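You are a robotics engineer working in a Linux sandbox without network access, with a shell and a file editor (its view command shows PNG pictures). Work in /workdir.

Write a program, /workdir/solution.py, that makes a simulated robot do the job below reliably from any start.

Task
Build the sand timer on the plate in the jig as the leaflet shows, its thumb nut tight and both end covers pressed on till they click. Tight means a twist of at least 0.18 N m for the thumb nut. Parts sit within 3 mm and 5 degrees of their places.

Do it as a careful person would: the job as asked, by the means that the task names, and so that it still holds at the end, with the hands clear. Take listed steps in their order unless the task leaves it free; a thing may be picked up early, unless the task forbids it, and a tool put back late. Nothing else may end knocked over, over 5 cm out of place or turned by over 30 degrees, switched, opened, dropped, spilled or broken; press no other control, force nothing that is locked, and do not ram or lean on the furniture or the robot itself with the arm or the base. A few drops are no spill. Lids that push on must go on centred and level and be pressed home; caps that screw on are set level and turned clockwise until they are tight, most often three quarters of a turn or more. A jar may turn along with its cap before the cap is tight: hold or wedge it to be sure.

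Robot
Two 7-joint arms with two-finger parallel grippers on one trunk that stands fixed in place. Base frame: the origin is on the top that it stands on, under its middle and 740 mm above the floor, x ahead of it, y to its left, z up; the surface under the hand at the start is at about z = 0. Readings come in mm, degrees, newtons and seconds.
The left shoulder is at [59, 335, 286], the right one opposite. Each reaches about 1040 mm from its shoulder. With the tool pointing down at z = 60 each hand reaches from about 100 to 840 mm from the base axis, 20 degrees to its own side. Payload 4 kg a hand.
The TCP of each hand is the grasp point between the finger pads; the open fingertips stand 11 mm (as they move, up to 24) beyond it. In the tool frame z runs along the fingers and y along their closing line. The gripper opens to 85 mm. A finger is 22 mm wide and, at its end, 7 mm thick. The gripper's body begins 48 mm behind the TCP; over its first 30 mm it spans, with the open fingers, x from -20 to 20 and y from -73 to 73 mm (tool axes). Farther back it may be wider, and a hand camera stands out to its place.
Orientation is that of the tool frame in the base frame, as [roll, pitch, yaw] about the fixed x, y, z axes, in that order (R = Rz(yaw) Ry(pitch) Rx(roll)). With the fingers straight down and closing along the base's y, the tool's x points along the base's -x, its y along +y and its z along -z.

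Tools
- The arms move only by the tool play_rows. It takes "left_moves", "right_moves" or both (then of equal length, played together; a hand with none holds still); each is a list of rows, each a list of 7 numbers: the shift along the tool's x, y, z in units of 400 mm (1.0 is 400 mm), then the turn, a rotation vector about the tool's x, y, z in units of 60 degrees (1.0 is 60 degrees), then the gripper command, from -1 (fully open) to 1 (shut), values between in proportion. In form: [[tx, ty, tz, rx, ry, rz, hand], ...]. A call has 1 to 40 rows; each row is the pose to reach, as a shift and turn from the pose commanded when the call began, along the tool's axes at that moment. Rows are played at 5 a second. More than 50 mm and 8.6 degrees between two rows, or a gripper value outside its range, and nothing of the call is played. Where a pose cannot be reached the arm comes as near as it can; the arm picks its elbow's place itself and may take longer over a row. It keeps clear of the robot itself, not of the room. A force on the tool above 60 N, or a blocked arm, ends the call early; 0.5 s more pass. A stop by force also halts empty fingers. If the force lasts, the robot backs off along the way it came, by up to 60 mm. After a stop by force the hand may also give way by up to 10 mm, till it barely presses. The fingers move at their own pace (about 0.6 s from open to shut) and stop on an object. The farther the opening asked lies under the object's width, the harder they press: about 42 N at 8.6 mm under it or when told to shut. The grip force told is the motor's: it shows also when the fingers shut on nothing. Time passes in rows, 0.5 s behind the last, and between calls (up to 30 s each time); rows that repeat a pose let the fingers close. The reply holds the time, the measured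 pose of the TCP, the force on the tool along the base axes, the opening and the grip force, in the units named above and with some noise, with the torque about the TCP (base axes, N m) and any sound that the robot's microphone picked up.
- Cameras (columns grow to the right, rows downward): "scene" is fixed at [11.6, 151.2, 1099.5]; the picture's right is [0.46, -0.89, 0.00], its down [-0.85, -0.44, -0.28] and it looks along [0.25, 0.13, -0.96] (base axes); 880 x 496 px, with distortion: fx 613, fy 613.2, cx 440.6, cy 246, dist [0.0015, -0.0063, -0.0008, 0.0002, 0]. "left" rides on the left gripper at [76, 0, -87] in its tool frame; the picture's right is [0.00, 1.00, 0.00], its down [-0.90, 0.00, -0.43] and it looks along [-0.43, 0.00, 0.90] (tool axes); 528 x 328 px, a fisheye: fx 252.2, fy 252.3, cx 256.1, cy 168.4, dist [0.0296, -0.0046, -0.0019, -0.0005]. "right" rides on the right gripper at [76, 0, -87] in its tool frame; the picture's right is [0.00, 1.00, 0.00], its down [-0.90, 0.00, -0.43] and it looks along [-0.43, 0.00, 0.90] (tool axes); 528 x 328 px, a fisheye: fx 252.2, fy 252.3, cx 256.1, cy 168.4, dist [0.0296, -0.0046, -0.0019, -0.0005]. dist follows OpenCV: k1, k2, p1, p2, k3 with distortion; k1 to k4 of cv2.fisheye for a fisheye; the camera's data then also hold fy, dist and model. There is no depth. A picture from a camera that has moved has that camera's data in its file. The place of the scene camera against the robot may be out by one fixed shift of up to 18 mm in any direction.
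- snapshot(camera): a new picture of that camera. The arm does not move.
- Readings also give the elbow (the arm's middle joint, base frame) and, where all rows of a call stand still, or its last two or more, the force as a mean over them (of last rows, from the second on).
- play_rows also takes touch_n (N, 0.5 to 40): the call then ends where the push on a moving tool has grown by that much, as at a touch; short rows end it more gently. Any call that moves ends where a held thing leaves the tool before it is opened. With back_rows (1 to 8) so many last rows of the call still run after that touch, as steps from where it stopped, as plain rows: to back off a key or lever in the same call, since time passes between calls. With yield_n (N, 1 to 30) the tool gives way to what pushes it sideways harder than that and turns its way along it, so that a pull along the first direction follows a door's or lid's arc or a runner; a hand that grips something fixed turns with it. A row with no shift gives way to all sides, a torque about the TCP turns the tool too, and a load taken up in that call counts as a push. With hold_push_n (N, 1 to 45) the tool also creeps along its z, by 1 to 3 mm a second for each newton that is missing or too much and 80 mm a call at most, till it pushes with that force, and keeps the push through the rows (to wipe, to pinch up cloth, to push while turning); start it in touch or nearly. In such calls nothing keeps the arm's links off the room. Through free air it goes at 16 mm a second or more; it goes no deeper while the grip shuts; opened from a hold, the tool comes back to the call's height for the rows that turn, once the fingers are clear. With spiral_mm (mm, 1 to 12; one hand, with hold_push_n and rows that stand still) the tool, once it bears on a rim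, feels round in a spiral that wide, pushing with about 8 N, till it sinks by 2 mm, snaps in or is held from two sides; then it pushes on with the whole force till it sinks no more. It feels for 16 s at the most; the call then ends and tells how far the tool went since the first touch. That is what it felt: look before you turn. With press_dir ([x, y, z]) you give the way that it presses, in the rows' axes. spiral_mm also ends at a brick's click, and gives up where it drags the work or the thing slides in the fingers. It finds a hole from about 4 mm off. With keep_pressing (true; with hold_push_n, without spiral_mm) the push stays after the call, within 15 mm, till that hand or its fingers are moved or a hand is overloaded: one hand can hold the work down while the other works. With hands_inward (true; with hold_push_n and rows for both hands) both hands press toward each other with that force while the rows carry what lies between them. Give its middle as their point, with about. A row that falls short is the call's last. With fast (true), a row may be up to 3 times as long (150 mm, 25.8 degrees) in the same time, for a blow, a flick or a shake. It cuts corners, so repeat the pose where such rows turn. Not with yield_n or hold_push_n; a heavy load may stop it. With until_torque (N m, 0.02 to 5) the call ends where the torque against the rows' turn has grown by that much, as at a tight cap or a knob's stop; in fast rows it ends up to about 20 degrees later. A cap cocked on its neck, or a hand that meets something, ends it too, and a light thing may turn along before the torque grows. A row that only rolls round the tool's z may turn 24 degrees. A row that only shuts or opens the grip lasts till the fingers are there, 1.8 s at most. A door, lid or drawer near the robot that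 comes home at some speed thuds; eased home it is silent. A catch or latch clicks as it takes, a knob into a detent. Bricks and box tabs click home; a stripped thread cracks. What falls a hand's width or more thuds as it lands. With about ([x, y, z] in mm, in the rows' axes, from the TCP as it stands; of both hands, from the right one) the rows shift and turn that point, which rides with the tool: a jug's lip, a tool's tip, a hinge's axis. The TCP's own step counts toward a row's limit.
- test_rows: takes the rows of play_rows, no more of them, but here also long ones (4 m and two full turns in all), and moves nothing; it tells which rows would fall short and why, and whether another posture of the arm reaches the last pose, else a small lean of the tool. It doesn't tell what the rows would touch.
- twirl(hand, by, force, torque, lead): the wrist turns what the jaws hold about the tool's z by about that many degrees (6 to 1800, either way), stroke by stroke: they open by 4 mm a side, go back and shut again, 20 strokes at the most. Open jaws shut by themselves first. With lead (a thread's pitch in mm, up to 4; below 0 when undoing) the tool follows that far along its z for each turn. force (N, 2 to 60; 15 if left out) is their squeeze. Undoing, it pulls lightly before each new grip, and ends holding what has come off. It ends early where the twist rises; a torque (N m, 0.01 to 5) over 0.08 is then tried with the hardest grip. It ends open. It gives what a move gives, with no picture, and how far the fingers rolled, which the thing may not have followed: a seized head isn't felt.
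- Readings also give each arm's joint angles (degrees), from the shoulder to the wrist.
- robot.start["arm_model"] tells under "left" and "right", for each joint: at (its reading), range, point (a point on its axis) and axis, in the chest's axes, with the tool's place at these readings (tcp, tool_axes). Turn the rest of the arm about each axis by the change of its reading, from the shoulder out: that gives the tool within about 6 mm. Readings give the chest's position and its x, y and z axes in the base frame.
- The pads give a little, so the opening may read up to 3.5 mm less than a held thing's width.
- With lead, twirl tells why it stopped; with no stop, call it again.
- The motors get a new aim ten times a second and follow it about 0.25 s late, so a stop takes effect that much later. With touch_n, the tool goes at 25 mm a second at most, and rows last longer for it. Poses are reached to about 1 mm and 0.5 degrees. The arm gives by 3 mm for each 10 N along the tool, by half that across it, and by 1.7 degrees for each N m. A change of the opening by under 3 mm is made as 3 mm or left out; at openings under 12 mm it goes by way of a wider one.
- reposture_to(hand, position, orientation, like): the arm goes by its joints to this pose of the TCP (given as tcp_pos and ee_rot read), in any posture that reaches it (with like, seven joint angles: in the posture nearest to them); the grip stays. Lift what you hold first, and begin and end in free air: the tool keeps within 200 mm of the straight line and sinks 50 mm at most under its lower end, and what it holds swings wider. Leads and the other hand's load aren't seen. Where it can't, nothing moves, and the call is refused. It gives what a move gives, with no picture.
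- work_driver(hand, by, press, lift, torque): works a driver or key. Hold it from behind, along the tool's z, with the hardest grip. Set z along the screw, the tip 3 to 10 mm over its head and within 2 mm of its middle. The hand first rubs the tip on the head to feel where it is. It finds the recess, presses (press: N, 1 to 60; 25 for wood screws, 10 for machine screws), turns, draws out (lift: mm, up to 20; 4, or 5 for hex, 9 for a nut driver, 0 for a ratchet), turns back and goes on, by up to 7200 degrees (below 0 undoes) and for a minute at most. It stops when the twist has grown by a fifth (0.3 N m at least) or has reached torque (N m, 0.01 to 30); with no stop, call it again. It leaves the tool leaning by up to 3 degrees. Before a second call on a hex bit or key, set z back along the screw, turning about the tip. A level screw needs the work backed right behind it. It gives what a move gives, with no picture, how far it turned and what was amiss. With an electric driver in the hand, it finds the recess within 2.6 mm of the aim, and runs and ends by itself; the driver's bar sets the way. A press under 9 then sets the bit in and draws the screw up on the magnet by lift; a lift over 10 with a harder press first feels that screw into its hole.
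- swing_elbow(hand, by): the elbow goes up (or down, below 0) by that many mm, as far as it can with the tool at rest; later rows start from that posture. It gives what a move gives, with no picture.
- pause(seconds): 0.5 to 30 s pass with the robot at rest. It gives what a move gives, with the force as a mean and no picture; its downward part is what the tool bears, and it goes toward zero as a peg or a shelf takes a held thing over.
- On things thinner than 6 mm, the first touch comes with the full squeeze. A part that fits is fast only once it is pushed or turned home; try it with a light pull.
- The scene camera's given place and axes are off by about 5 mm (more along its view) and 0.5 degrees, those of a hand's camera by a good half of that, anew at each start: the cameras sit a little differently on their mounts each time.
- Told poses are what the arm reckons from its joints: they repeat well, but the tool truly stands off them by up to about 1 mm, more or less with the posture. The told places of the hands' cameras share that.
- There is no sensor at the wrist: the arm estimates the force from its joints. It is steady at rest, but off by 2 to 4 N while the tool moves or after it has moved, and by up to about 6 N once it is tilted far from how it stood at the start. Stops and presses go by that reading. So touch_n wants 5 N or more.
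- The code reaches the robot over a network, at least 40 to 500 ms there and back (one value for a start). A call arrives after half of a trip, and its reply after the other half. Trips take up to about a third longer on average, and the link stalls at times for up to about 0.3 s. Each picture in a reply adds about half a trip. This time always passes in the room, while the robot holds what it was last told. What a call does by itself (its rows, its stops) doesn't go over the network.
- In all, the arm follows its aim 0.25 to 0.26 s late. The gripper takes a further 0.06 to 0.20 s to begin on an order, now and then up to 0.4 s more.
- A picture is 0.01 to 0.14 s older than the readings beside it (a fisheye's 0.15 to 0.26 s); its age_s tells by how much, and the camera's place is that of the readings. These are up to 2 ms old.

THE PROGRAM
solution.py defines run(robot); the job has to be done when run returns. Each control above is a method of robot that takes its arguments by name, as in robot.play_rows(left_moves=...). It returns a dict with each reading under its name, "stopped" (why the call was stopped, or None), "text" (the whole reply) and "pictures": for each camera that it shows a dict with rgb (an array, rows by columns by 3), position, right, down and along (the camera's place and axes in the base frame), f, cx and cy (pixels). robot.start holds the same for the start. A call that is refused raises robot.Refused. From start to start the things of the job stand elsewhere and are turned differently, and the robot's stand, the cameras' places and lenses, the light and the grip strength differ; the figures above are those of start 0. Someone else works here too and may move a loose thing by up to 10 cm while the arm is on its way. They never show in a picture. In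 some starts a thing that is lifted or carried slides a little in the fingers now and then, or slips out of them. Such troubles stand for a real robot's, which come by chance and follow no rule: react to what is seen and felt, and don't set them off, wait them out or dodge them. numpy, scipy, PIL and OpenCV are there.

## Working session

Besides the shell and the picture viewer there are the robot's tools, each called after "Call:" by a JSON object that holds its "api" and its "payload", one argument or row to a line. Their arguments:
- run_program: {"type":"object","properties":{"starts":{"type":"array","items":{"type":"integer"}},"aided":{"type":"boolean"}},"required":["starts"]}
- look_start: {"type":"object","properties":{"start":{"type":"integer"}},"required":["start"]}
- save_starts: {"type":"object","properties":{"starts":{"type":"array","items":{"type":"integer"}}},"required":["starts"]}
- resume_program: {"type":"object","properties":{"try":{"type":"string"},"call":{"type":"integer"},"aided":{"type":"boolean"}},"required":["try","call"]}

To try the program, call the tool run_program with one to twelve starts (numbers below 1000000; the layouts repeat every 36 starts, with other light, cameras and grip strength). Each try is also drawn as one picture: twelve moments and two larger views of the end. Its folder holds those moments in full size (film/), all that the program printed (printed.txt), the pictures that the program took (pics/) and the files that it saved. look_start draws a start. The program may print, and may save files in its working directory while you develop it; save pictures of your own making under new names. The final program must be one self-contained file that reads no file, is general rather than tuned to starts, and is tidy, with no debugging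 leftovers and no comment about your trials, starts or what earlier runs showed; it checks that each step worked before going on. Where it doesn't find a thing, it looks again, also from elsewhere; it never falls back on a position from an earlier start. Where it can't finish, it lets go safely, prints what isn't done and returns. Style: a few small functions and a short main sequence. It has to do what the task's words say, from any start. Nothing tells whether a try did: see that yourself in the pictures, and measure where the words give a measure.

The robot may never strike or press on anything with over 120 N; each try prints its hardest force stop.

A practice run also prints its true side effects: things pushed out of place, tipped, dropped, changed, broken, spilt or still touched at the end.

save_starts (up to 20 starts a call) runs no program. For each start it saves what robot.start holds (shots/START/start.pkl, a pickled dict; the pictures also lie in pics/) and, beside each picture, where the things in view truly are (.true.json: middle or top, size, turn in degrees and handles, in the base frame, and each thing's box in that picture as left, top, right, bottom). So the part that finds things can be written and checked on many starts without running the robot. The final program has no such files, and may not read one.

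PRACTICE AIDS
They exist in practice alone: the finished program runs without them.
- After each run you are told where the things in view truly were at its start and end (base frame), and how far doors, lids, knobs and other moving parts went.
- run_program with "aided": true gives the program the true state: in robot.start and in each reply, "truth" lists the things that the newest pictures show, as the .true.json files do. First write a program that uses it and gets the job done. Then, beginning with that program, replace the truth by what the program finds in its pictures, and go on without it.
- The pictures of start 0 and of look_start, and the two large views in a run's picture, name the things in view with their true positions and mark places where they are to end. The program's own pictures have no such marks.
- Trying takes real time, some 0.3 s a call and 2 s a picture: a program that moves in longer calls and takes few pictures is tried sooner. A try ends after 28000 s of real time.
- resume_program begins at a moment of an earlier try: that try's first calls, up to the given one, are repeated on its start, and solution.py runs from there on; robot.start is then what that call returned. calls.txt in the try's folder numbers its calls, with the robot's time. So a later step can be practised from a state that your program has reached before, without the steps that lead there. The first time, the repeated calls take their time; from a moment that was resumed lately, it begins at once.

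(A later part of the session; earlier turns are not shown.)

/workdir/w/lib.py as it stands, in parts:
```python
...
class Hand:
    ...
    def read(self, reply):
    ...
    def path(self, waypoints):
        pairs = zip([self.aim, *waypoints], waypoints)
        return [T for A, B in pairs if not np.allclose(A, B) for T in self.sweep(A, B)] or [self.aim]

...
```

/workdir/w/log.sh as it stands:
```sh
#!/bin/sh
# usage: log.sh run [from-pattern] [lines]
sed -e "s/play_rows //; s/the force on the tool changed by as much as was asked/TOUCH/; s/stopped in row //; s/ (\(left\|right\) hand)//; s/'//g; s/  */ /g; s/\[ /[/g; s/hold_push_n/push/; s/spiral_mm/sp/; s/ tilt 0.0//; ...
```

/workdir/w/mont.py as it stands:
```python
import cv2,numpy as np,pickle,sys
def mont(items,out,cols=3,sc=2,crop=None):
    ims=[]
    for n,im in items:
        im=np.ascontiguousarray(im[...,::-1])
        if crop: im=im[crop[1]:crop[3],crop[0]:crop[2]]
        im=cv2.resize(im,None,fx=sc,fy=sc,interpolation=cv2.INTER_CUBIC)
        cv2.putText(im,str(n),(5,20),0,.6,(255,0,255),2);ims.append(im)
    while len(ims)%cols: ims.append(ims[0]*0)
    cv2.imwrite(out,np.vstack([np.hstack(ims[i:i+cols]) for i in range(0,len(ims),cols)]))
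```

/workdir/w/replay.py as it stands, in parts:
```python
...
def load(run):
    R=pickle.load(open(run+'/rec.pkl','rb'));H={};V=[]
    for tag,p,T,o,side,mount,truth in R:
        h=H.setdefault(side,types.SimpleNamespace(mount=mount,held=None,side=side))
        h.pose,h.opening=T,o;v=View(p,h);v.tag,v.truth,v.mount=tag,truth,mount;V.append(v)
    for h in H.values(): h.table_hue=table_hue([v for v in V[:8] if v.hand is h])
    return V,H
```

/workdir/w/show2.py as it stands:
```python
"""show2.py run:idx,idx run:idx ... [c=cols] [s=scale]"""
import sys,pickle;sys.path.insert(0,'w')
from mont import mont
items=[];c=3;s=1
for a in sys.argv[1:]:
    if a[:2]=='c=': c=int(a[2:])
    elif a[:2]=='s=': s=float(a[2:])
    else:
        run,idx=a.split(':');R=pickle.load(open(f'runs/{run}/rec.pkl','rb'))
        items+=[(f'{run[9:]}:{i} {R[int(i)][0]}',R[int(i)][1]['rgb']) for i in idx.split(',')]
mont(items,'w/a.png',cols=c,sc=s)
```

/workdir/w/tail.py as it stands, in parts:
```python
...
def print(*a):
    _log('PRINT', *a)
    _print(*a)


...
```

Call:
{"api": "run_program", "payload": {
  "starts": [36,37,38,39,40,41,42,43,44,45,46,47],
  "aided": true
}}

```text
start 36: the program ran to its end; ended at 662 s after 379 calls; force stops 0; side effects: none; picture: runs/025_start36/film.png
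truly, at the start (base frame, mm): spacer disc middle [235.0, 358.0, 16.0], turned -90.0 degrees; brass washer middle [235.0, 292.0, 15.0], turned -90.0 degrees; scale board middle [295.0, 568.0, 25.0], turned -124.0 degrees; sand glass middle [440.0, -49.0, 9.0], turned -162.0 degrees; thumb nut middle [165.0, 250.0, 6.0], turned 176.0 degrees; end cover middle [187.0, 172.0, 9.0], turned 116.0 degrees; end cover middle [451.0, -125.0, 9.0], turned 162.0 degrees; wall plate middle [370.0, 210.0, 34.0], turned -90.0 degrees; leaflet middle [611.0, 284.0, 133.0], turned -98.0 degrees
truly, at the end (base frame, mm): brass washer middle [371.0, 211.0, 46.0], turned -45.0 degrees; scale board middle [370.0, 211.0, 57.0], turned 90.0 degrees; sand glass middle [440.0, -49.0, 9.0], turned -162.0 degrees; thumb nut middle [268.0, 200.0, 6.0], turned 56.0 degrees; end cover middle [187.0, 172.0, 9.0], turned 116.0 degrees; end cover middle [451.0, -125.0, 9.0], turned 162.0 degrees
nut: it slipped out of the fingers; looking again
nut: the fingers did not close on it; looking again
nut: the fingers did not close on it; looking again
nut: the fingers did not close on it; looking again
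nut: the fingers did not close on it; looking again
nut: the fingers did not close on it; looking again
nut: the fingers did not close on it; looking again
Stopped: the nut could not be handled. Not done: thumb nut tight, sand glass, first cover, second cover, covers pressed home

start 37: the program ran to its end; ended at 779 s after 370 calls; force stops 0; side effects: none; picture: runs/025_start37/film.png
truly, at the start (base frame, mm): spacer disc middle [235.0, 208.0, 16.0], turned -90.0 degrees; brass washer middle [242.0, 146.0, 15.0], turned -78.0 degrees; scale board middle [500.0, 342.0, 25.0], turned 105.0 degrees; sand glass middle [355.0, -173.0, 16.0], turned 49.0 degrees; thumb nut middle [261.0, 48.0, 6.0], turned 33.0 degrees; end cover middle [166.0, 33.0, 9.0], turned -78.0 degrees; end cover middle [401.0, -316.0, 9.0], turned 103.0 degrees; wall plate middle [370.0, 60.0, 34.0], turned -90.0 degrees; leaflet middle [685.0, 7.0, 133.0], turned -90.0 degrees
truly, at the end (base frame, mm): scale board middle [370.0, 61.0, 57.0], turned 90.0 degrees; sand glass middle [370.0, 60.0, 71.0], turned -90.0 degrees; thumb nut middle [370.0, 60.0, 52.0], turned -2.0 degrees; end cover middle [370.0, 184.0, 80.0], turned -90.0 degrees; end cover middle [371.0, -62.0, 80.0], turned -90.0 degrees

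start 38: the program ran to its end; ended at 707 s after 390 calls; force stops 0; side effects: none; picture: runs/025_start38/film.png
truly, at the start (base frame, mm): spacer disc middle [185.0, 158.0, 16.0], turned -90.0 degrees; brass washer middle [188.0, 91.0, 15.0], turned -89.0 degrees; scale board middle [367.0, 324.0, 25.0], turned -50.0 degrees; sand glass middle [376.0, -224.0, 9.0], turned -9.0 degrees; thumb nut middle [206.0, 12.0, 6.0], turned 124.0 degrees; end cover middle [126.0, 15.0, 9.0], turned -67.0 degrees; end cover middle [333.0, -309.0, 9.0], turned 24.0 degrees; leaflet middle [615.0, 74.0, 133.0], turned -94.0 degrees; wall plate middle [320.0, 10.0, 34.0], turned -90.0 degrees
truly, at the end (base frame, mm): scale board middle [320.0, 10.0, 57.0], turned -90.0 degrees; sand glass middle [320.0, 10.0, 71.0], turned 90.0 degrees; thumb nut middle [320.0, 10.0, 52.0], turned 105.0 degrees; end cover middle [320.0, 133.0, 80.0], turned -90.0 degrees; end cover middle [320.0, -113.0, 80.0], turned 90.0 degrees

start 39: the program ran to its end; ended at 760 s after 379 calls; force stops 0; side effects: none; picture: runs/025_start39/film.png
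truly, at the start (base frame, mm): spacer disc middle [658.0, 115.0, 16.0], turned 180.0 degrees; brass washer middle [592.0, 115.0, 15.0], turned 180.0 degrees; scale board middle [835.0, -44.0, 25.0], turned 36.0 degrees; sand glass middle [162.0, 81.0, 9.0], turned 113.0 degrees; thumb nut middle [532.0, 65.0, 6.0], turned -177.0 degrees; end cover middle [343.0, 201.0, 9.0], turned -153.0 degrees; end cover middle [289.0, -94.0, 9.0], turned -175.0 degrees; leaflet middle [575.0, -290.0, 133.0], turned -179.0 degrees; wall plate middle [510.0, -20.0, 34.0], turned 180.0 degrees
truly, at the end (base frame, mm): scale board middle [510.0, -20.0, 57.0], turned 0.0 degrees; sand glass middle [510.0, -20.0, 71.0], turned 0.0 degrees; thumb nut middle [510.0, -20.0, 52.0], turned -166.0 degrees; end cover middle [387.0, -20.0, 80.0], turned 180.0 degrees; end cover middle [633.0, -20.0, 80.0], turned 180.0 degrees

start 40: the program ran to its end; ended at 731 s after 375 calls; force stops 0; side effects: none; picture: runs/025_start40/film.png
truly, at the start (base frame, mm): spacer disc middle [235.0, 308.0, 16.0], turned -90.0 degrees; brass washer middle [235.0, 242.0, 15.0], turned -90.0 degrees; scale board middle [381.0, 488.0, 25.0], turned 17.0 degrees; sand glass middle [335.0, -258.0, 9.0], turned 40.0 degrees; thumb nut middle [169.0, 234.0, 6.0], turned 7.0 degrees; end cover middle [494.0, 43.0, 9.0], turned 39.0 degrees; end cover middle [254.0, -213.0, 9.0], turned 32.0 degrees; leaflet middle [662.0, 140.0, 133.0], turned -96.0 degrees; wall plate middle [370.0, 160.0, 34.0], turned -90.0 degrees
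truly, at the end (base frame, mm): scale board middle [370.0, 160.0, 57.0], turned -90.0 degrees; sand glass middle [370.0, 160.0, 71.0], turned -90.0 degrees; thumb nut middle [370.0, 160.0, 52.0], turned -29.0 degrees; end cover middle [370.0, 283.0, 80.0], turned 90.0 degrees; end cover middle [371.0, 37.0, 80.0], turned 90.0 degrees

start 41: the program ran to its end; ended at 717 s after 379 calls; force stops 0; side effects: none; picture: runs/025_start41/film.png
truly, at the start (base frame, mm): spacer disc middle [235.0, 258.0, 16.0], turned -90.0 degrees; brass washer middle [235.0, 192.0, 15.0], turned -90.0 degrees; scale board middle [442.0, 447.0, 25.0], turned 111.0 degrees; sand glass middle [363.0, -105.0, 16.0], turned -51.0 degrees; thumb nut middle [327.0, 311.0, 6.0], turned 143.0 degrees; end cover middle [187.0, 80.0, 9.0], turned 163.0 degrees; end cover middle [358.0, -248.0, 9.0], turned -157.0 degrees; wall plate middle [370.0, 110.0, 34.0], turned -90.0 degrees; leaflet middle [638.0, 11.0, 133.0], turned -102.0 degrees
truly, at the end (base frame, mm): scale board middle [370.0, 110.0, 57.0], turned 90.0 degrees; sand glass middle [370.0, 110.0, 71.0], turned -90.0 degrees; thumb nut middle [370.0, 110.0, 52.0], turned 123.0 degrees; end cover middle [370.0, 233.0, 80.0], turned -90.0 degrees; end cover middle [371.0, -13.0, 80.0], turned 90.0 degrees

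start 42: the program ran to its end; ended at 847 s after 373 calls; force stops 0; side effects: none; picture: runs/025_start42/film.png
truly, at the start (base frame, mm): spacer disc middle [185.0, 258.0, 16.0], turned -90.0 degrees; brass washer middle [185.0, 192.0, 15.0], turned -90.0 degrees; scale board middle [355.0, 405.0, 25.0], turned -144.0 degrees; sand glass middle [338.0, -243.0, 9.0], turned -115.0 degrees; thumb nut middle [205.0, 115.0, 6.0], turned 121.0 degrees; end cover middle [377.0, -68.0, 9.0], turned -100.0 degrees; end cover middle [212.0, -214.0, 9.0], turned 77.0 degrees; leaflet middle [574.0, 59.0, 133.0], turned -84.0 degrees; wall plate middle [320.0, 110.0, 34.0], turned -90.0 degrees
truly, at the end (base frame, mm): scale board middle [320.0, 111.0, 57.0], turned 90.0 degrees; sand glass middle [320.0, 110.0, 71.0], turned -90.0 degrees; thumb nut middle [320.0, 110.0, 52.0], turned 85.0 degrees; end cover middle [320.0, 234.0, 80.0], turned -89.0 degrees; end cover middle [320.0, -12.0, 80.0], turned 90.0 degrees

start 43: the program ran to its end; ended at 762 s after 408 calls; force stops 0; side effects: none; picture: runs/025_start43/film.png
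truly, at the start (base frame, mm): spacer disc middle [185.0, 358.0, 16.0], turned -90.0 degrees; brass washer middle [185.0, 292.0, 15.0], turned -90.0 degrees; scale board middle [414.0, 565.0, 25.0], turned -137.0 degrees; sand glass middle [217.0, 198.0, 9.0], turned 92.0 degrees; thumb nut middle [89.0, 231.0, 6.0], turned -7.0 degrees; end cover middle [282.0, 0.0, 9.0], turned -51.0 degrees; end cover middle [301.0, -106.0, 9.0], turned -165.0 degrees; leaflet middle [576.0, 117.0, 133.0], turned -102.0 degrees; wall plate middle [320.0, 210.0, 34.0], turned -90.0 degrees
truly, at the end (base frame, mm): scale board middle [320.0, 210.0, 57.0], turned 90.0 degrees; sand glass middle [320.0, 211.0, 71.0], turned 90.0 degrees; thumb nut middle [320.0, 210.0, 52.0], turned 169.0 degrees; end cover middle [321.0, 87.0, 80.0], turned -90.0 degrees; end cover middle [320.0, 333.0, 80.0], turned -90.0 degrees
board: it slipped out of the fingers; looking again

start 44: the program ran to its end; ended at 721 s after 372 calls; force stops 0; side effects: none; picture: runs/025_start44/film.png
truly, at the start (base frame, mm): spacer disc middle [235.0, 359.0, 16.0], turned -93.0 degrees; brass washer middle [225.0, 290.0, 15.0], turned -91.0 degrees; scale board middle [352.0, 552.0, 25.0], turned 25.0 degrees; sand glass middle [292.0, 8.0, 13.0], turned 178.0 degrees; thumb nut middle [196.0, 179.0, 6.0], turned 138.0 degrees; end cover middle [123.0, 217.0, 9.0], turned -31.0 degrees; end cover middle [458.0, -154.0, 9.0], turned 85.0 degrees; leaflet middle [569.0, 173.0, 133.0], turned -82.0 degrees; wall plate middle [370.0, 210.0, 34.0], turned -90.0 degrees
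truly, at the end (base frame, mm): brass washer middle [371.0, 210.0, 45.0], turned -31.0 degrees; scale board middle [370.0, 210.0, 57.0], turned -90.0 degrees; sand glass middle [370.0, 210.0, 71.0], turned -90.0 degrees; thumb nut middle [370.0, 210.0, 52.0], turned 106.0 degrees; end cover middle [371.0, 333.0, 80.0], turned -90.0 degrees; end cover middle [370.0, 87.0, 80.0], turned 90.0 degrees

start 45: the program ran to its end; ended at 1084 s after 465 calls; force stops 0; side effects: none; picture: runs/025_start45/film.png
truly, at the start (base frame, mm): spacer disc middle [658.0, 115.0, 16.0], turned 180.0 degrees; brass washer middle [592.0, 115.0, 15.0], turned 180.0 degrees; scale board middle [768.0, 85.0, 25.0], turned -96.0 degrees; sand glass middle [250.0, -73.0, 15.0], turned 0.0 degrees; thumb nut middle [535.0, 163.0, 6.0], turned -164.0 degrees; end cover middle [286.0, -7.0, 9.0], turned 13.0 degrees; end cover middle [134.0, 39.0, 9.0], turned -76.0 degrees; wall plate middle [510.0, -20.0, 34.0], turned 180.0 degrees; leaflet middle [590.0, -262.0, 133.0], turned -165.0 degrees
truly, at the end (base frame, mm): scale board middle [511.0, -20.0, 57.0], turned -180.0 degrees; sand glass middle [510.0, -20.0, 71.0], turned 0.0 degrees; thumb nut middle [510.0, -20.0, 52.0], turned 145.0 degrees; end cover middle [634.0, -20.0, 80.0], turned 0.0 degrees; end cover middle [388.0, -20.0, 80.0], turned -180.0 degrees
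board: it slipped out of the fingers; looking again
board: it slipped out of the fingers; looking again

start 46: the program ran to its end; ended at 803 s after 389 calls; force stops 0; side effects: none; picture: runs/025_start46/film.png
truly, at the start (base frame, mm): spacer disc middle [235.0, 308.0, 16.0], turned -90.0 degrees; brass washer middle [235.0, 242.0, 15.0], turned -90.0 degrees; scale board middle [326.0, 464.0, 25.0], turned 39.0 degrees; sand glass middle [432.0, -67.0, 16.0], turned -71.0 degrees; thumb nut middle [158.0, -16.0, 6.0], turned 141.0 degrees; end cover middle [337.0, -30.0, 9.0], turned -79.0 degrees; end cover middle [288.0, -215.0, 9.0], turned -43.0 degrees; wall plate middle [370.0, 160.0, 34.0], turned -90.0 degrees; leaflet middle [656.0, 160.0, 133.0], turned -86.0 degrees
truly, at the end (base frame, mm): scale board middle [370.0, 161.0, 57.0], turned -90.0 degrees; sand glass middle [370.0, 161.0, 71.0], turned -90.0 degrees; thumb nut middle [370.0, 160.0, 52.0], turned 147.0 degrees; end cover middle [370.0, 284.0, 80.0], turned -89.0 degrees; end cover middle [370.0, 38.0, 80.0], turned -90.0 degrees

start 47: the program ran to its end; ended at 694 s after 371 calls; force stops 0; side effects: none; picture: runs/025_start47/film.png
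truly, at the start (base frame, mm): spacer disc middle [234.0, 313.0, 16.0], turned -90.0 degrees; brass washer middle [235.0, 242.0, 15.0], turned -90.0 degrees; scale board middle [416.0, 424.0, 25.0], turned 178.0 degrees; sand glass middle [196.0, 189.0, 15.0], turned -176.0 degrees; thumb nut middle [280.0, 282.0, 6.0], turned 163.0 degrees; end cover middle [387.0, -102.0, 9.0], turned -131.0 degrees; end cover middle [320.0, -232.0, 9.0], turned -54.0 degrees; wall plate middle [370.0, 160.0, 34.0], turned -90.0 degrees; leaflet middle [604.0, 26.0, 133.0], turned -93.0 degrees
truly, at the end (base frame, mm): brass washer middle [371.0, 160.0, 45.0], turned -30.0 degrees; scale board middle [370.0, 160.0, 57.0], turned 90.0 degrees; sand glass middle [370.0, 160.0, 71.0], turned 90.0 degrees; thumb nut middle [370.0, 160.0, 52.0], turned -172.0 degrees; end cover middle [371.0, 283.0, 80.0], turned -90.0 degrees; end cover middle [370.0, 37.0, 80.0], turned -90.0 degrees
```

```bash
cd /workdir && w/log.sh 025_start36 "picked nut" 70
```

```text
[168 323s] picked nut right [-0. 0. 26.9] yaw 75 tilt 180 opening 25.3
[168 323s] insert nut goal tcp [369.8 209.7 79.6]
[169 326s] r {} z 104.5 F [-2.1, 1.5, 0.9] w 13.1 9: the held thing left the tool 
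[169 326s] PRINT nut: it slipped out of the fingers; looking again
[170 327s] SEARCH nut
[179 342s] locate nut [303.2 242. 0. ] yaw -0
[185 356s] fit inspect #38 nut [300.6 242.9 0.5] yaw -0 tilt 0.1 share 0.49 moved 2.8 ERR [0.6 -0.1 4.5] 89
[185 356s] fit inspect #38 nut [300.6 242.9 0.5] yaw -0 tilt 0.1 share 0.43 moved 0 ERR [0.6 -0.1 4.5] 89
[185 356s] SEARCH nut
[194 370s] locate nut [303.5 242.6 0. ] yaw 0
[202 391s] fit inspect #43 nut [306.2 243.6 -0.2] yaw 0 tilt 0.3 share 0.46 moved 2.8 ERR [6.2 0.6 3.8] 89
[202 391s] fit inspect #43 nut [306.2 243.6 -0.2] yaw 0 tilt 0.3 share 0.45 moved 0 ERR [6.2 0.6 3.8] 89
[202 391s] SEARCH nut
[228 438s] locate nut [304.4 243.4 0.1] yaw 0
[228 438s] locate cover [187.2 171.9 0.5] yaw 116
[228 438s] locate glass [439.6 -49.5 9.4] yaw -161.7
[228 438s] locate cover [450.9 -125.2 0.3] yaw 162.8
[235 467s] fit inspect #53 nut [306.3 243.3 -0.1] yaw 0 tilt 0.2 share 0.49 moved 1.9 ERR [6.3 0.3 3.9] 89
[235 467s] fit inspect #53 nut [306.3 243.3 -0.1] yaw 0 tilt 0.2 share 0.40 moved 0 ERR [6.3 0.3 3.9] 89
[235 467s] fit inspect #53 nut [306.3 243.4 0. ] yaw 0 share 0.49 moved 0.1 ERR [6.3 0.4 4. ] 89
[240 474s] l {touch_n: 6} z 28.5 F [0.6, -1, -2.5] w 34.4 
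[242 477s] picked nut left [0.8 0. 28.7] yaw 0 tilt 168 opening 25.6
[242 477s] insert nut goal tcp [371.2 210.4 81.1]
[248 485s] fit regard_load #55 nut [369.4 212.2 67.8] yaw -15 tilt 0.5 share 0.48 moved 2.1 ERR [4.4 -0.8 5.8] -90
[248 485s] fit insert #55 board [370.8 210.7 32. ] yaw -90.2 share 0.83 moved 0.7 ERR [0.8 -0.3 -0. ] -0.2
[253 491s] l {touch_n: 6} z 84.8 F [1.5, -1.9, 0.1] w 25.6 w 3: TOUCH 
[254 498s] l {push: 8, sp: 4} z 75.3 F [2.4, -1.8, 0.3] w 25.6 row 6: it sank and bears again, or is held from two sides 
[262 508s] fit sits #57 nut [371.6 210.4 49. ] yaw -15.2 tilt 0.1 share 0.42 moved 3.9 ERR [103.6 10.4 49. ] -71.2
[262 508s] fit sits #57 nut [371.6 210.4 49. ] yaw -15.2 tilt 0.1 share 0.40 moved 0 ERR [103.6 10.4 49. ] -71.2
[262 508s] sits False
[268 514s] fit sits #59 nut [372.3 210.2 51.8] yaw -15.2 tilt 0.2 share 0.45 moved 1.9 ERR [104.3 10.2 51.8] -71.2
[268 514s] fit sits #59 nut [372.3 210.2 51.8] yaw -15.2 tilt 0.2 share 0.48 moved 0 ERR [104.3 10.2 51.8] -71.2
[268 514s] sits True
[276 532s] fit tighten #61 nut [370.2 210.5 52.5] yaw -15.2 tilt 0.2 share 0.44 moved 0.6 ERR [102.2 10.5 52.5] -71.2
[276 532s] fit tighten #61 nut [370.2 210.5 52.5] yaw -15.2 tilt 0.2 share 0.34 moved 0 ERR [102.2 10.5 52.5] -71.2
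[285 544s] PRINT nut: the fingers did not close on it; looking again
[292 551s] fit tighten #63 nut [369.7 210.6 53. ] yaw -15.2 tilt 0.1 share 0.42 moved 1.1 ERR [101.7 10.6 53. ] -71.2
[292 551s] fit tighten #63 nut [369.7 210.6 53. ] yaw -15.2 tilt 0.1 share 0.35 moved 0 ERR [101.7 10.6 53. ] -71.2
[303 564s] PRINT nut: the fingers did not close on it; looking again
[310 572s] fit tighten #65 nut [370.2 210.5 52.1] yaw -15.2 tilt 0.2 share 0.31 moved 0.9 ERR [102.2 10.5 52.1] -71.2
[310 572s] fit tighten #65 nut [370.2 210.5 52.1] yaw -15.2 tilt 0.2 share 0.22 moved 0 ERR [102.2 10.5 52.1] -71.2
[321 585s] PRINT nut: the fingers did not close on it; looking again
[328 592s] fit tighten #67 nut [369.7 211.2 54.1] yaw -15.2 tilt 0.1 share 0.43 moved 1.9 ERR [101.7 11.2 54.1] -71.2
[328 592s] fit tighten #67 nut [369.7 211.2 54.1] yaw -15.2 tilt 0.1 share 0.37 moved 0 ERR [101.7 11.2 54.1] -71.2
[339 605s] PRINT nut: the fingers did not close on it; looking again
[346 614s] fit tighten #69 nut [370.6 210.8 55.6] yaw -15.2 tilt 0.4 share 0.42 moved 3 ERR [102.6 10.8 55.6] -71.2
[346 614s] fit tighten #69 nut [370.6 210.8 55.6] yaw -15.2 tilt 0.4 share 0.41 moved 0 ERR [102.6 10.8 55.6] -71.2
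[357 627s] PRINT nut: the fingers did not close on it; looking again
[364 635s] fit tighten #71 nut [369.2 211. 51.3] yaw -15.2 tilt 0.4 share 0.39 moved 2.1 ERR [101.2 11. 51.3] -71.2
[364 635s] fit tighten #71 nut [369.2 211. 51.3] yaw -15.2 tilt 0.4 share 0.33 moved 0 ERR [101.2 11. 51.3] -71.2
[375 649s] PRINT nut: the fingers did not close on it; looking again
[376 651s] PRINT Stopped: the nut could not be handled. Not done: thumb nut tight, sand glass, first cover, second cover, covers pressed home
[379 662s] end; cpu 54.482116259
```

```bash
cd /workdir && OMP_NUM_THREADS=1 python3 w/show2.py 025_start36:35,38,53,55,57,59 c=3 s=1 && OMP_NUM_THREADS=1 python3 - <<'E'
import pickle
R=pickle.load(open('runs/025_start36/rec.pkl','rb'))
for i in (33,38,53,55,57):
    for t in R[i][6]:
        if 'nut' in t['name']: print(i,t)
E
```

```text
33 {'name': 'thumb nut', 'centre': [165.0, 250.0, 6.0], 'size': [26.0, 26.0, 11.0], 'yaw': 176.0, 'tilt': 0, 'foot_top_z': [0.0, 11.0]}
38 {'name': 'thumb nut', 'centre': [300.0, 243.0, 13.0], 'size': [26.0, 26.0, 11.0], 'yaw': 91.0, 'tilt': 90, 'foot_top_z': [-4.0, 30.0]}
53 {'name': 'thumb nut', 'centre': [300.0, 243.0, 13.0], 'size': [26.0, 26.0, 11.0], 'yaw': 91.0, 'tilt': 90, 'foot_top_z': [-4.0, 30.0]}
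55 {'name': 'thumb nut', 'centre': [365.0, 213.0, 80.0], 'size': [26.0, 26.0, 11.0], 'yaw': 75.0, 'tilt': 90, 'foot_top_z': [62.0, 97.0]}
57 {'name': 'thumb nut', 'centre': [268.0, 200.0, 6.0], 'size': [26.0, 26.0, 11.0], 'yaw': 56.0, 'tilt': 180, 'foot_top_z': [0.0, 11.0]}
```

View /workdir/w/a.png

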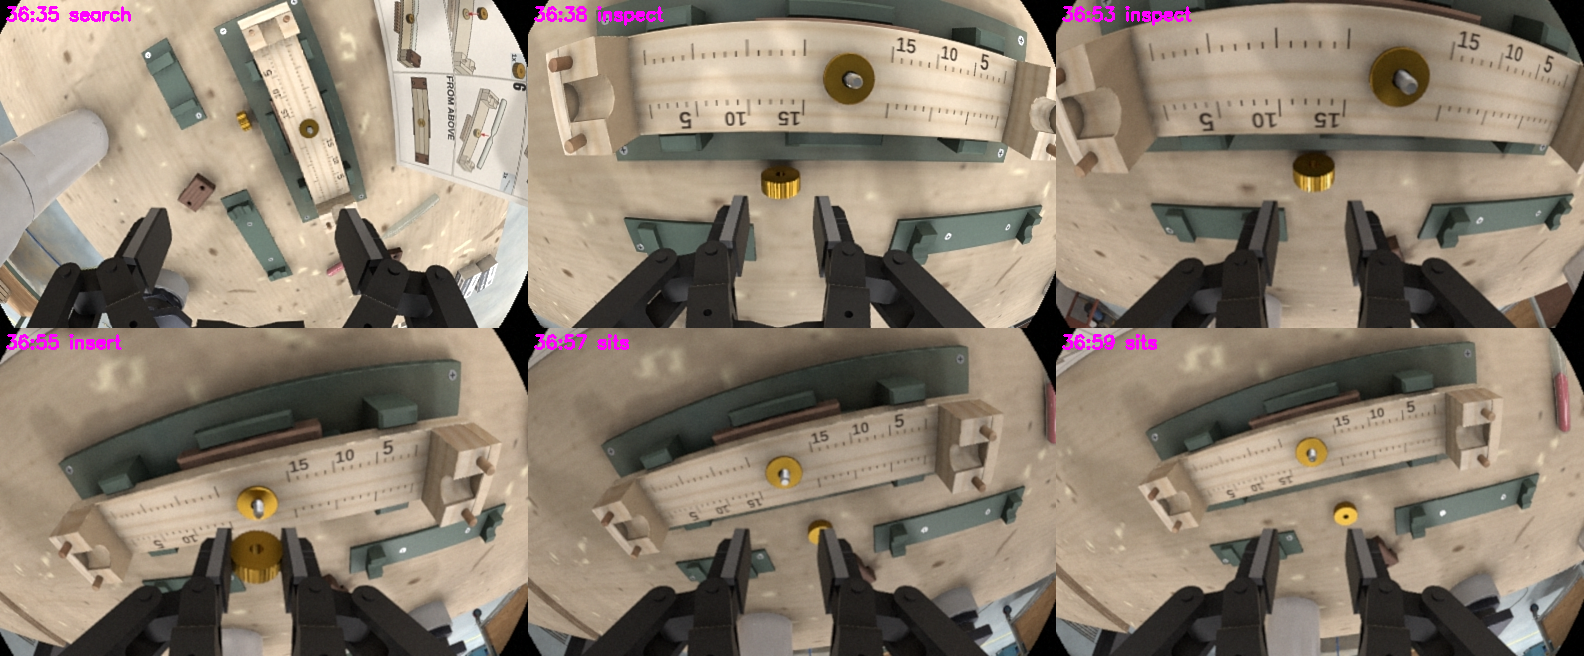

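```bash
cd /workdir && cat > w/ds.py <<'E'
"""collect all local-search view groups with truth"""
import sys,pickle,glob,re,os
out=[]
for run in sorted(glob.glob('runs/0[12]*_start*')):
    if not os.path.exists(run+'/rec.pkl') or int(run[5:8])<18: continue
    R=pickle.load(open(run+'/rec.pkl','rb'))
    L=open(run+'/log.txt').read()
    i=0;groups=[]
    while i<len(R):
        if R[i][0]=='search':
            j=i
            while j<len(R) and R[j][0]=='search': j+=1
            groups.append((i,j));i=j
        else: i+=1
    kinds=re.findall(r'SEARCH (\w+)',L)
    print(run[5:],len(groups),len(kinds),[(a,b-a) for a,b in groups],kinds) if groups else None
E
OMP_NUM_THREADS=1 python3 w/ds.py | cut -c1-330; grep -h LANDED runs/024_*/log.txt | grep -v "tilt 0 " | wc -l; for r in runs/024_*; do grep LANDED $r/log.txt | grep -v "tilt [0-3] " | sed "s|^|${r#runs/024_start} |" | cut -c1-130; done
```

```text
018_start21 1 1 [(22, 3)] ['board']
018_start23 1 1 [(56, 3)] ['cover']
020_start14 1 1 [(27, 3)] ['board']
020_start24 1 1 [(25, 3)] ['board']
020_start25 7 7 [(22, 3), (33, 3), (38, 3), (43, 8), (53, 3), (58, 3), (63, 8)] ['board', 'washer', 'washer', 'washer', 'washer', 'washer', 'washer']
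020_start26 4 4 [(22, 3), (36, 3), (47, 3), (52, 27)] ['board', 'board', 'washer', 'washer']
020_start27 12 14 [(16, 3), (21, 3), (26, 8), (36, 3), (41, 3), (46, 11), (59, 3), (64, 8), (74, 3), (79, 3), (84, 8), (94, 6)] ['glass', 'glass', 'glass', 'glass', 'glass', 'glass', 'glass', 'glass', 'glass', 'glass', 'glass', 'glass', 'glass', 'glass']
020_start28 1 2 [(37, 3)] ['nut', 'nut']
020_start31 1 1 [(22, 3)] ['board']
020_start32 6 6 [(28, 3), (33, 3), (38, 8), (48, 3), (53, 3), (58, 8)] ['washer', 'washer', 'washer', 'washer', 'washer', 'washer']
023_start14 1 1 [(28, 27)] ['board']
023_start25 32 37 [(17, 3), (29, 3), (34, 3), (39, 8), (49, 3), (54, 3), (59, 8), (69, 6), (77, 8), (87, 3), (92, 3), (97, 8), (107, 3), (112, 19), (133, 3), (138, 3), (143, 16), (161, 3), (166, 3), (171, 11), (184, 3), (189, 16), (207, 3), (212, 3), (217, 16), (235, 6), (243, 16), (261, 3), (266, 3), (271, 16), (289, 3), (294, 
023_start26 2 2 [(22, 3), (27, 3)] ['board', 'board']
023_start27 2 2 [(16, 3), (21, 3)] ['glass', 'glass']
023_start30 1 1 [(22, 3)] ['board']
023_start33 3 3 [(17, 3), (28, 3), (45, 3)] ['disc', 'board', 'nut']
024_start0 10 10 [(34, 3), (39, 3), (50, 3), (55, 3), (66, 3), (71, 3), (85, 3), (99, 3), (104, 3), (109, 3)] ['nut', 'nut', 'glass', 'glass', 'cover', 'cover', 'cover', 'cover', 'cover', 'cover']
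024_start1 9 15 [(35, 3), (40, 3), (45, 3), (50, 3), (63, 15), (80, 3), (85, 3), (96, 3), (101, 3)] ['nut', 'nut', 'nut', 'nut', 'glass', 'glass', 'glass', 'glass', 'glass', 'glass', 'glass', 'cover', 'cover', 'cover', 'cover']
024_start11 9 10 [(16, 3), (22, 3), (30, 3), (35, 3), (46, 3), (51, 3), (56, 3), (61, 3), (66, 3)] ['disc', 'disc', 'disc', 'disc', 'board', 'board', 'board', 'board', 'board', 'board']
024_start12 2 7 [(22, 3), (27, 12)] ['board', 'board', 'board', 'board', 'board', 'board', 'board']
024_start19 12 18 [(28, 3), (33, 3), (44, 3), (49, 3), (55, 3), (66, 3), (71, 3), (82, 15), (99, 3), (104, 3), (109, 3), (120, 3)] ['washer', 'washer', 'nut', 'nut', 'nut', 'glass', 'glass', 'cover', 'cover', 'cover', 'cover', 'cover', 'cover', 'cover', 'cover', 'cover', 'cover', 'cover']
024_start2 8 8 [(34, 3), (40, 3), (51, 3), (56, 3), (67, 3), (72, 3), (83, 3), (88, 3)] ['nut', 'nut', 'glass', 'glass', 'cover', 'cover', 'cover', 'cover']
024_start20 15 15 [(29, 3), (34, 3), (39, 3), (44, 3), (49, 3), (54, 3), (65, 3), (70, 3), (82, 3), (87, 3), (101, 3), (115, 3), (120, 3), (125, 3), (139, 3)] ['washer', 'washer', 'washer', 'washer', 'nut', 'nut', 'glass', 'glass', 'cover', 'cover', 'cover', 'cover', 'cover', 'cover', 'cover']
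024_start22 8 10 [(16, 3), (21, 3), (26, 3), (37, 3), (42, 3), (47, 3), (52, 3), (57, 3)] ['disc', 'disc', 'disc', 'board', 'board', 'board', 'board', 'board', 'board', 'board']
024_start3 7 7 [(34, 3), (45, 3), (50, 3), (61, 3), (66, 3), (80, 3), (86, 3)] ['nut', 'glass', 'glass', 'cover', 'cover', 'cover', 'cover']
024_start31 15 17 [(28, 3), (33, 3), (38, 3), (43, 3), (48, 3), (56, 3), (61, 3), (66, 3), (71, 3), (84, 3), (90, 3), (101, 3), (106, 3), (117, 3), (122, 3)] ['washer', 'washer', 'washer', 'washer', 'nut', 'nut', 'nut', 'nut', 'nut', 'nut', 'nut', 'glass', 'glass', 'cover', 'cover', 'cover', 'cover']
024_start5 5 11 [(18, 3), (23, 3), (31, 3), (36, 3), (41, 12)] ['disc', 'disc', 'disc', 'disc', 'board', 'board', 'board', 'board', 'board', 'board', 'board']
024_start8 9 9 [(30, 3), (37, 3), (53, 3), (58, 3), (70, 3), (75, 3), (86, 3), (91, 3), (99, 3)] ['washer', 'washer', 'nut', 'nut', 'glass', 'glass', 'cover', 'cover', 'cover']
025_start36 3 3 [(34, 3), (39, 3), (44, 8)] ['nut', 'nut', 'nut']
025_start38 1 1 [(22, 3)] ['board']
025_start43 1 1 [(22, 3)] ['board']
025_start45 3 3 [(22, 3), (30, 3), (47, 3)] ['board', 'board', 'nut']
37
0 [377 634s] LANDED #71 cover [499.0, 53.0, 9.0] tilt 180 [0.0, 17.0] in jig [157. 129.]
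0 [573 981s] LANDED #104 cover [411.0, 0.0, 9.0] tilt 180 [0.0, 17.0] in jig [210.  41.]
0 [598 1018s] LANDED #109 cover [411.0, 0.0, 9.0] tilt 180 [0.0, 17.0] in jig [210.  41.]
1 [184 324s] LANDED #35 nut [302.0, 109.0, 6.0] tilt 180 [0.0, 11.0] in jig [-49. -68.]
1 [211 370s] LANDED #40 nut [301.0, 107.0, 13.0] tilt 90 [-4.0, 30.0] in jig [-47. -69.]
1 [315 533s] LANDED #63 glass [567.0, 59.0, 9.0] tilt 110 [-2.0, 21.0] in jig [  1. 197.]
11 [104 211s] LANDED #22 disc [287.0, 151.0, 3.0] tilt 180 [0.0, 6.0] in jig [  8. -84.]
11 [308 501s] LANDED #61 board [435.0, 338.0, 32.0] tilt 17 [0.0, 63.0] in jig [-179.   64.]
19 [145 303s] LANDED #28 washer [192.0, 129.0, 11.0] tilt 25 [5.0, 18.0] in jig [ -69. -128.]
19 [320 596s] LANDED #66 glass [207.0, -154.0, 13.0] tilt 120 [-3.0, 30.0] in jig [ 214. -113.]
19 [344 638s] LANDED #71 glass [240.0, -76.0, 23.0] tilt 32 [-4.0, 50.0] in jig [136. -80.]
19 [474 910s] LANDED #99 cover [207.0, -60.0, 14.0] tilt 178 [4.0, 23.0] in jig [ 120. -113.]
19 [505 977s] LANDED #104 cover [210.0, -60.0, 13.0] tilt 170 [0.0, 26.0] in jig [ 120. -110.]
2 [286 564s] LANDED #56 glass [410.0, -145.0, 9.0] tilt 120 [-3.0, 22.0] in jig [156.  90.]
20 [437 717s] LANDED #82 cover [179.0, -134.0, 9.0] tilt 180 [0.0, 17.0] in jig [143. -91.]
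20 [463 755s] LANDED #87 cover [182.0, -134.0, 9.0] tilt 180 [0.0, 17.0] in jig [143. -88.]
20 [658 1114s] LANDED #120 cover [310.0, -202.0, 9.0] tilt 180 [0.0, 17.0] in jig [210.  40.]
20 [658 1114s] LANDED #120 cover [247.0, -251.0, 9.0] tilt 180 [0.0, 17.0] in jig [260. -23.]
20 [683 1152s] LANDED #125 cover [311.0, -203.0, 9.0] tilt 180 [0.0, 17.0] in jig [211.  41.]
20 [683 1152s] LANDED #125 cover [244.0, -227.0, 9.0] tilt 180 [0.0, 17.0] in jig [236. -26.]
22 [287 528s] LANDED #57 board [380.0, 212.0, 26.0] tilt 179 [0.0, 52.0] in jig [-101.   11.]
3 [241 383s] LANDED #45 glass [205.0, 92.0, 9.0] tilt 109 [-2.0, 21.0] in jig [ 305. -112.]
3 [269 431s] LANDED #50 glass [340.0, 114.0, 14.0] tilt 30 [2.0, 26.0] in jig [ 170. -134.]
3 [483 789s] LANDED #86 cover [394.0, 65.0, 14.0] tilt 159 [0.0, 29.0] in jig [116. -85.]
31 [247 458s] LANDED #48 nut [220.0, -101.0, 9.0] tilt 19 [-2.0, 21.0] in jig [  61. -150.]
31 [333 605s] LANDED #66 nut [272.0, -103.0, 13.0] tilt 90 [-2.0, 28.0] in jig [ 63. -98.]
31 [423 754s] LANDED #84 glass [265.0, -34.0, 9.0] tilt 33 [-3.0, 22.0] in jig [  -6. -105.]
31 [453 807s] LANDED #90 glass [264.0, -40.0, 9.0] tilt 76 [-2.0, 20.0] in jig [  -0. -106.]
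31 [620 1077s] LANDED #122 cover [308.0, -417.0, 9.0] tilt 180 [0.0, 17.0] in jig [377. -62.]
8 [190 351s] LANDED #37 washer [137.0, 193.0, 2.0] tilt 180 [0.0, 3.0] in jig [  16. -233.]
8 [365 579s] LANDED #70 glass [270.0, 206.0, 9.0] tilt 29 [-3.0, 22.0] in jig [   4. -100.]
8 [390 616s] LANDED #75 glass [286.0, 208.0, 9.0] tilt 9 [-1.0, 20.0] in jig [  2. -84.]
8 [450 701s] LANDED #86 cover [436.0, 49.0, 17.0] tilt 90 [0.0, 34.0] in jig [161.  66.]
8 [477 748s] LANDED #91 cover [436.0, 49.0, 17.0] tilt 90 [0.0, 34.0] in jig [161.  66.]
8 [530 844s] LANDED #99 cover [436.0, 49.0, 17.0] tilt 90 [0.0, 34.0] in jig [161.  66.]
```

```bash
cd /workdir && OMP_NUM_THREADS=1 python3 w/show2.py 024_start20:82,86,122,124 024_start8:86,90 c=3 s=1
```

```text
(no output)
```

View /workdir/w/a.png

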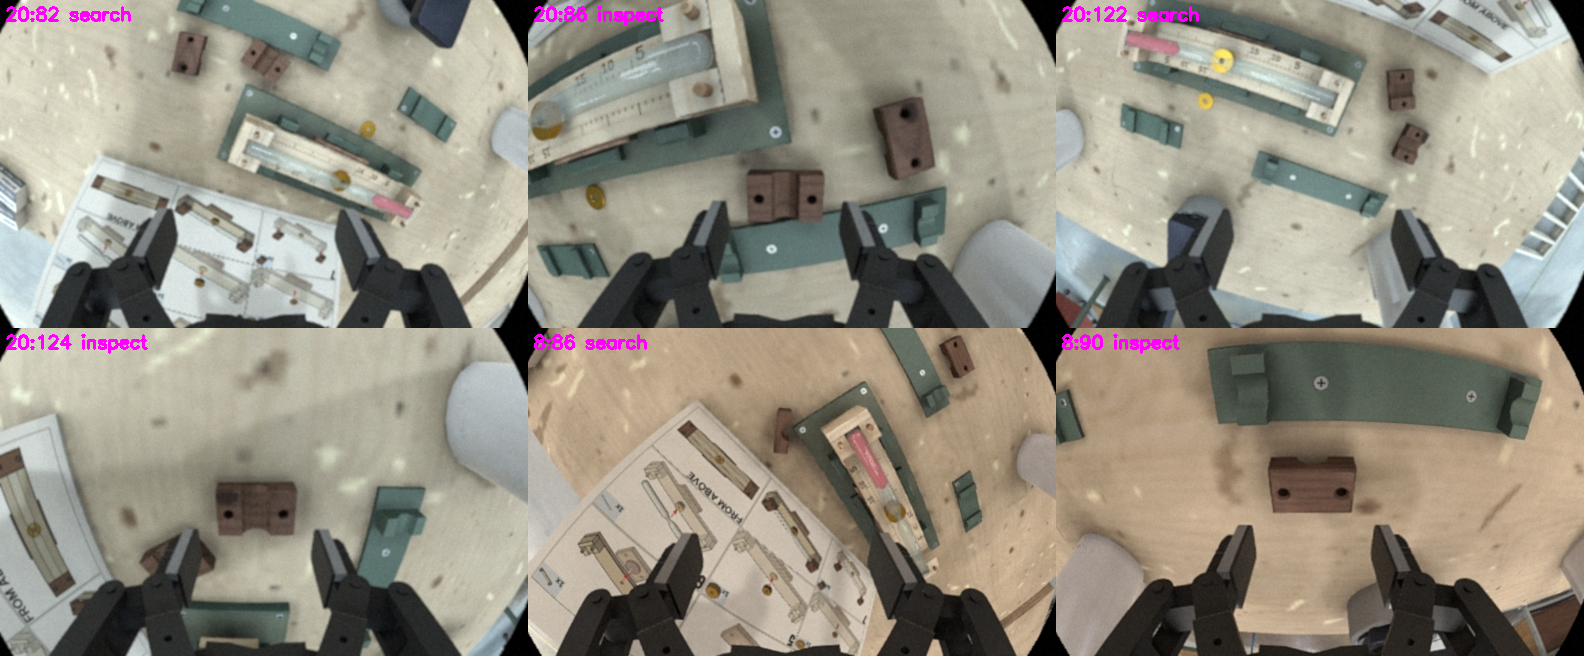

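```bash
cd /workdir && OMP_NUM_THREADS=1 python3 w/show2.py 023_start14:28,29,30 023_start25:29,30,31 024_start12:27,29 024_start5:41 c=3 s=1; OMP_NUM_THREADS=1 python3 - <<'E'
import pickle
for r,i in (('023_start14',28),('023_start25',29),('024_start12',27),('024_start5',41),('024_start11',61)):
    R=pickle.load(open(f'runs/{r}/rec.pkl','rb'))
    print(r,[(t['name'][:7],t['centre'],t['yaw'],t['tilt'],t['foot_top_z']) for t in R[i][6] if t['name'] in('scale board','wall plate')])
E
cat runs/0{20,23,25}_start*/log.txt | grep "fit \(inspect\|sits\|tighten\)" | grep "moved 0.0" | awk '{for(i=1;i<=NF;i++) if($i=="share") print $4,$6,$(i+1)}' | sort -k1,2 -k3n | awk '{k=$1" "$2; a[k]=a[k]" "$3} END{for(k in a){n=split(a[k],v," "); print k,n,v[1],v[2],v[3],v[int(n*.1)+1],v[int(n*.25)+1],v[int(n*.5)],v[n]}}' | sort
```

```text
023_start14 [('scale b', [540.0, 92.0, 74.0], 179.0, 29, [39.0, 108.0]), ('wall pl', [540.0, 70.0, 34.0], 0.0, 0, [12.0, 56.0])]
023_start25 [('scale b', [281.0, 207.0, 52.0], -115.0, 14, [5.0, 100.0]), ('wall pl', [320.0, 210.0, 34.0], -90.0, 0, [12.0, 56.0])]
024_start12 [('scale b', [297.0, 93.0, 37.0], 90.0, 2, [11.0, 62.0]), ('wall pl', [370.0, 60.0, 34.0], -90.0, 0, [12.0, 56.0])]
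024_start5 [('scale b', [459.0, 184.0, 25.0], 94.0, 0, [0.0, 50.0]), ('wall pl', [370.0, 110.0, 34.0], -90.0, 0, [12.0, 56.0])]
024_start11 [('scale b', [435.0, 338.0, 32.0], 121.0, 17, [0.0, 63.0]), ('wall pl', [370.0, 160.0, 34.0], -90.0, 0, [12.0, 56.0])]
inspect board 50 0.26 0.40 0.47 0.52 0.55 0.58 1.00
inspect cover 53 0.65 0.68 0.74 0.79 0.83 0.88 0.97
inspect disc 45 0.80 0.82 0.84 0.86 0.88 0.90 0.98
inspect glass 47 0.34 0.40 0.40 0.42 0.47 0.74 0.93
inspect nut 39 0.17 0.40 0.43 0.45 0.93 0.96 1.00
inspect washer 47 0.69 0.75 0.78 0.78 0.83 0.85 0.94
sits board 16 0.81 0.82 0.87 0.82 0.90 0.94 0.98
sits cover 50 0.56 0.57 0.59 0.68 0.73 0.80 0.94
sits disc 36 0.82 0.82 0.83 0.83 0.87 0.89 0.96
sits glass 19 0.70 0.74 0.75 0.74 0.76 0.82 0.91
sits nut 56 0.40 0.48 0.72 0.80 0.83 0.86 0.96
sits washer 31 0.61 0.65 0.65 0.66 0.69 0.75 0.88
tighten nut 35 0.22 0.33 0.34 0.35 0.77 0.81 0.92
```

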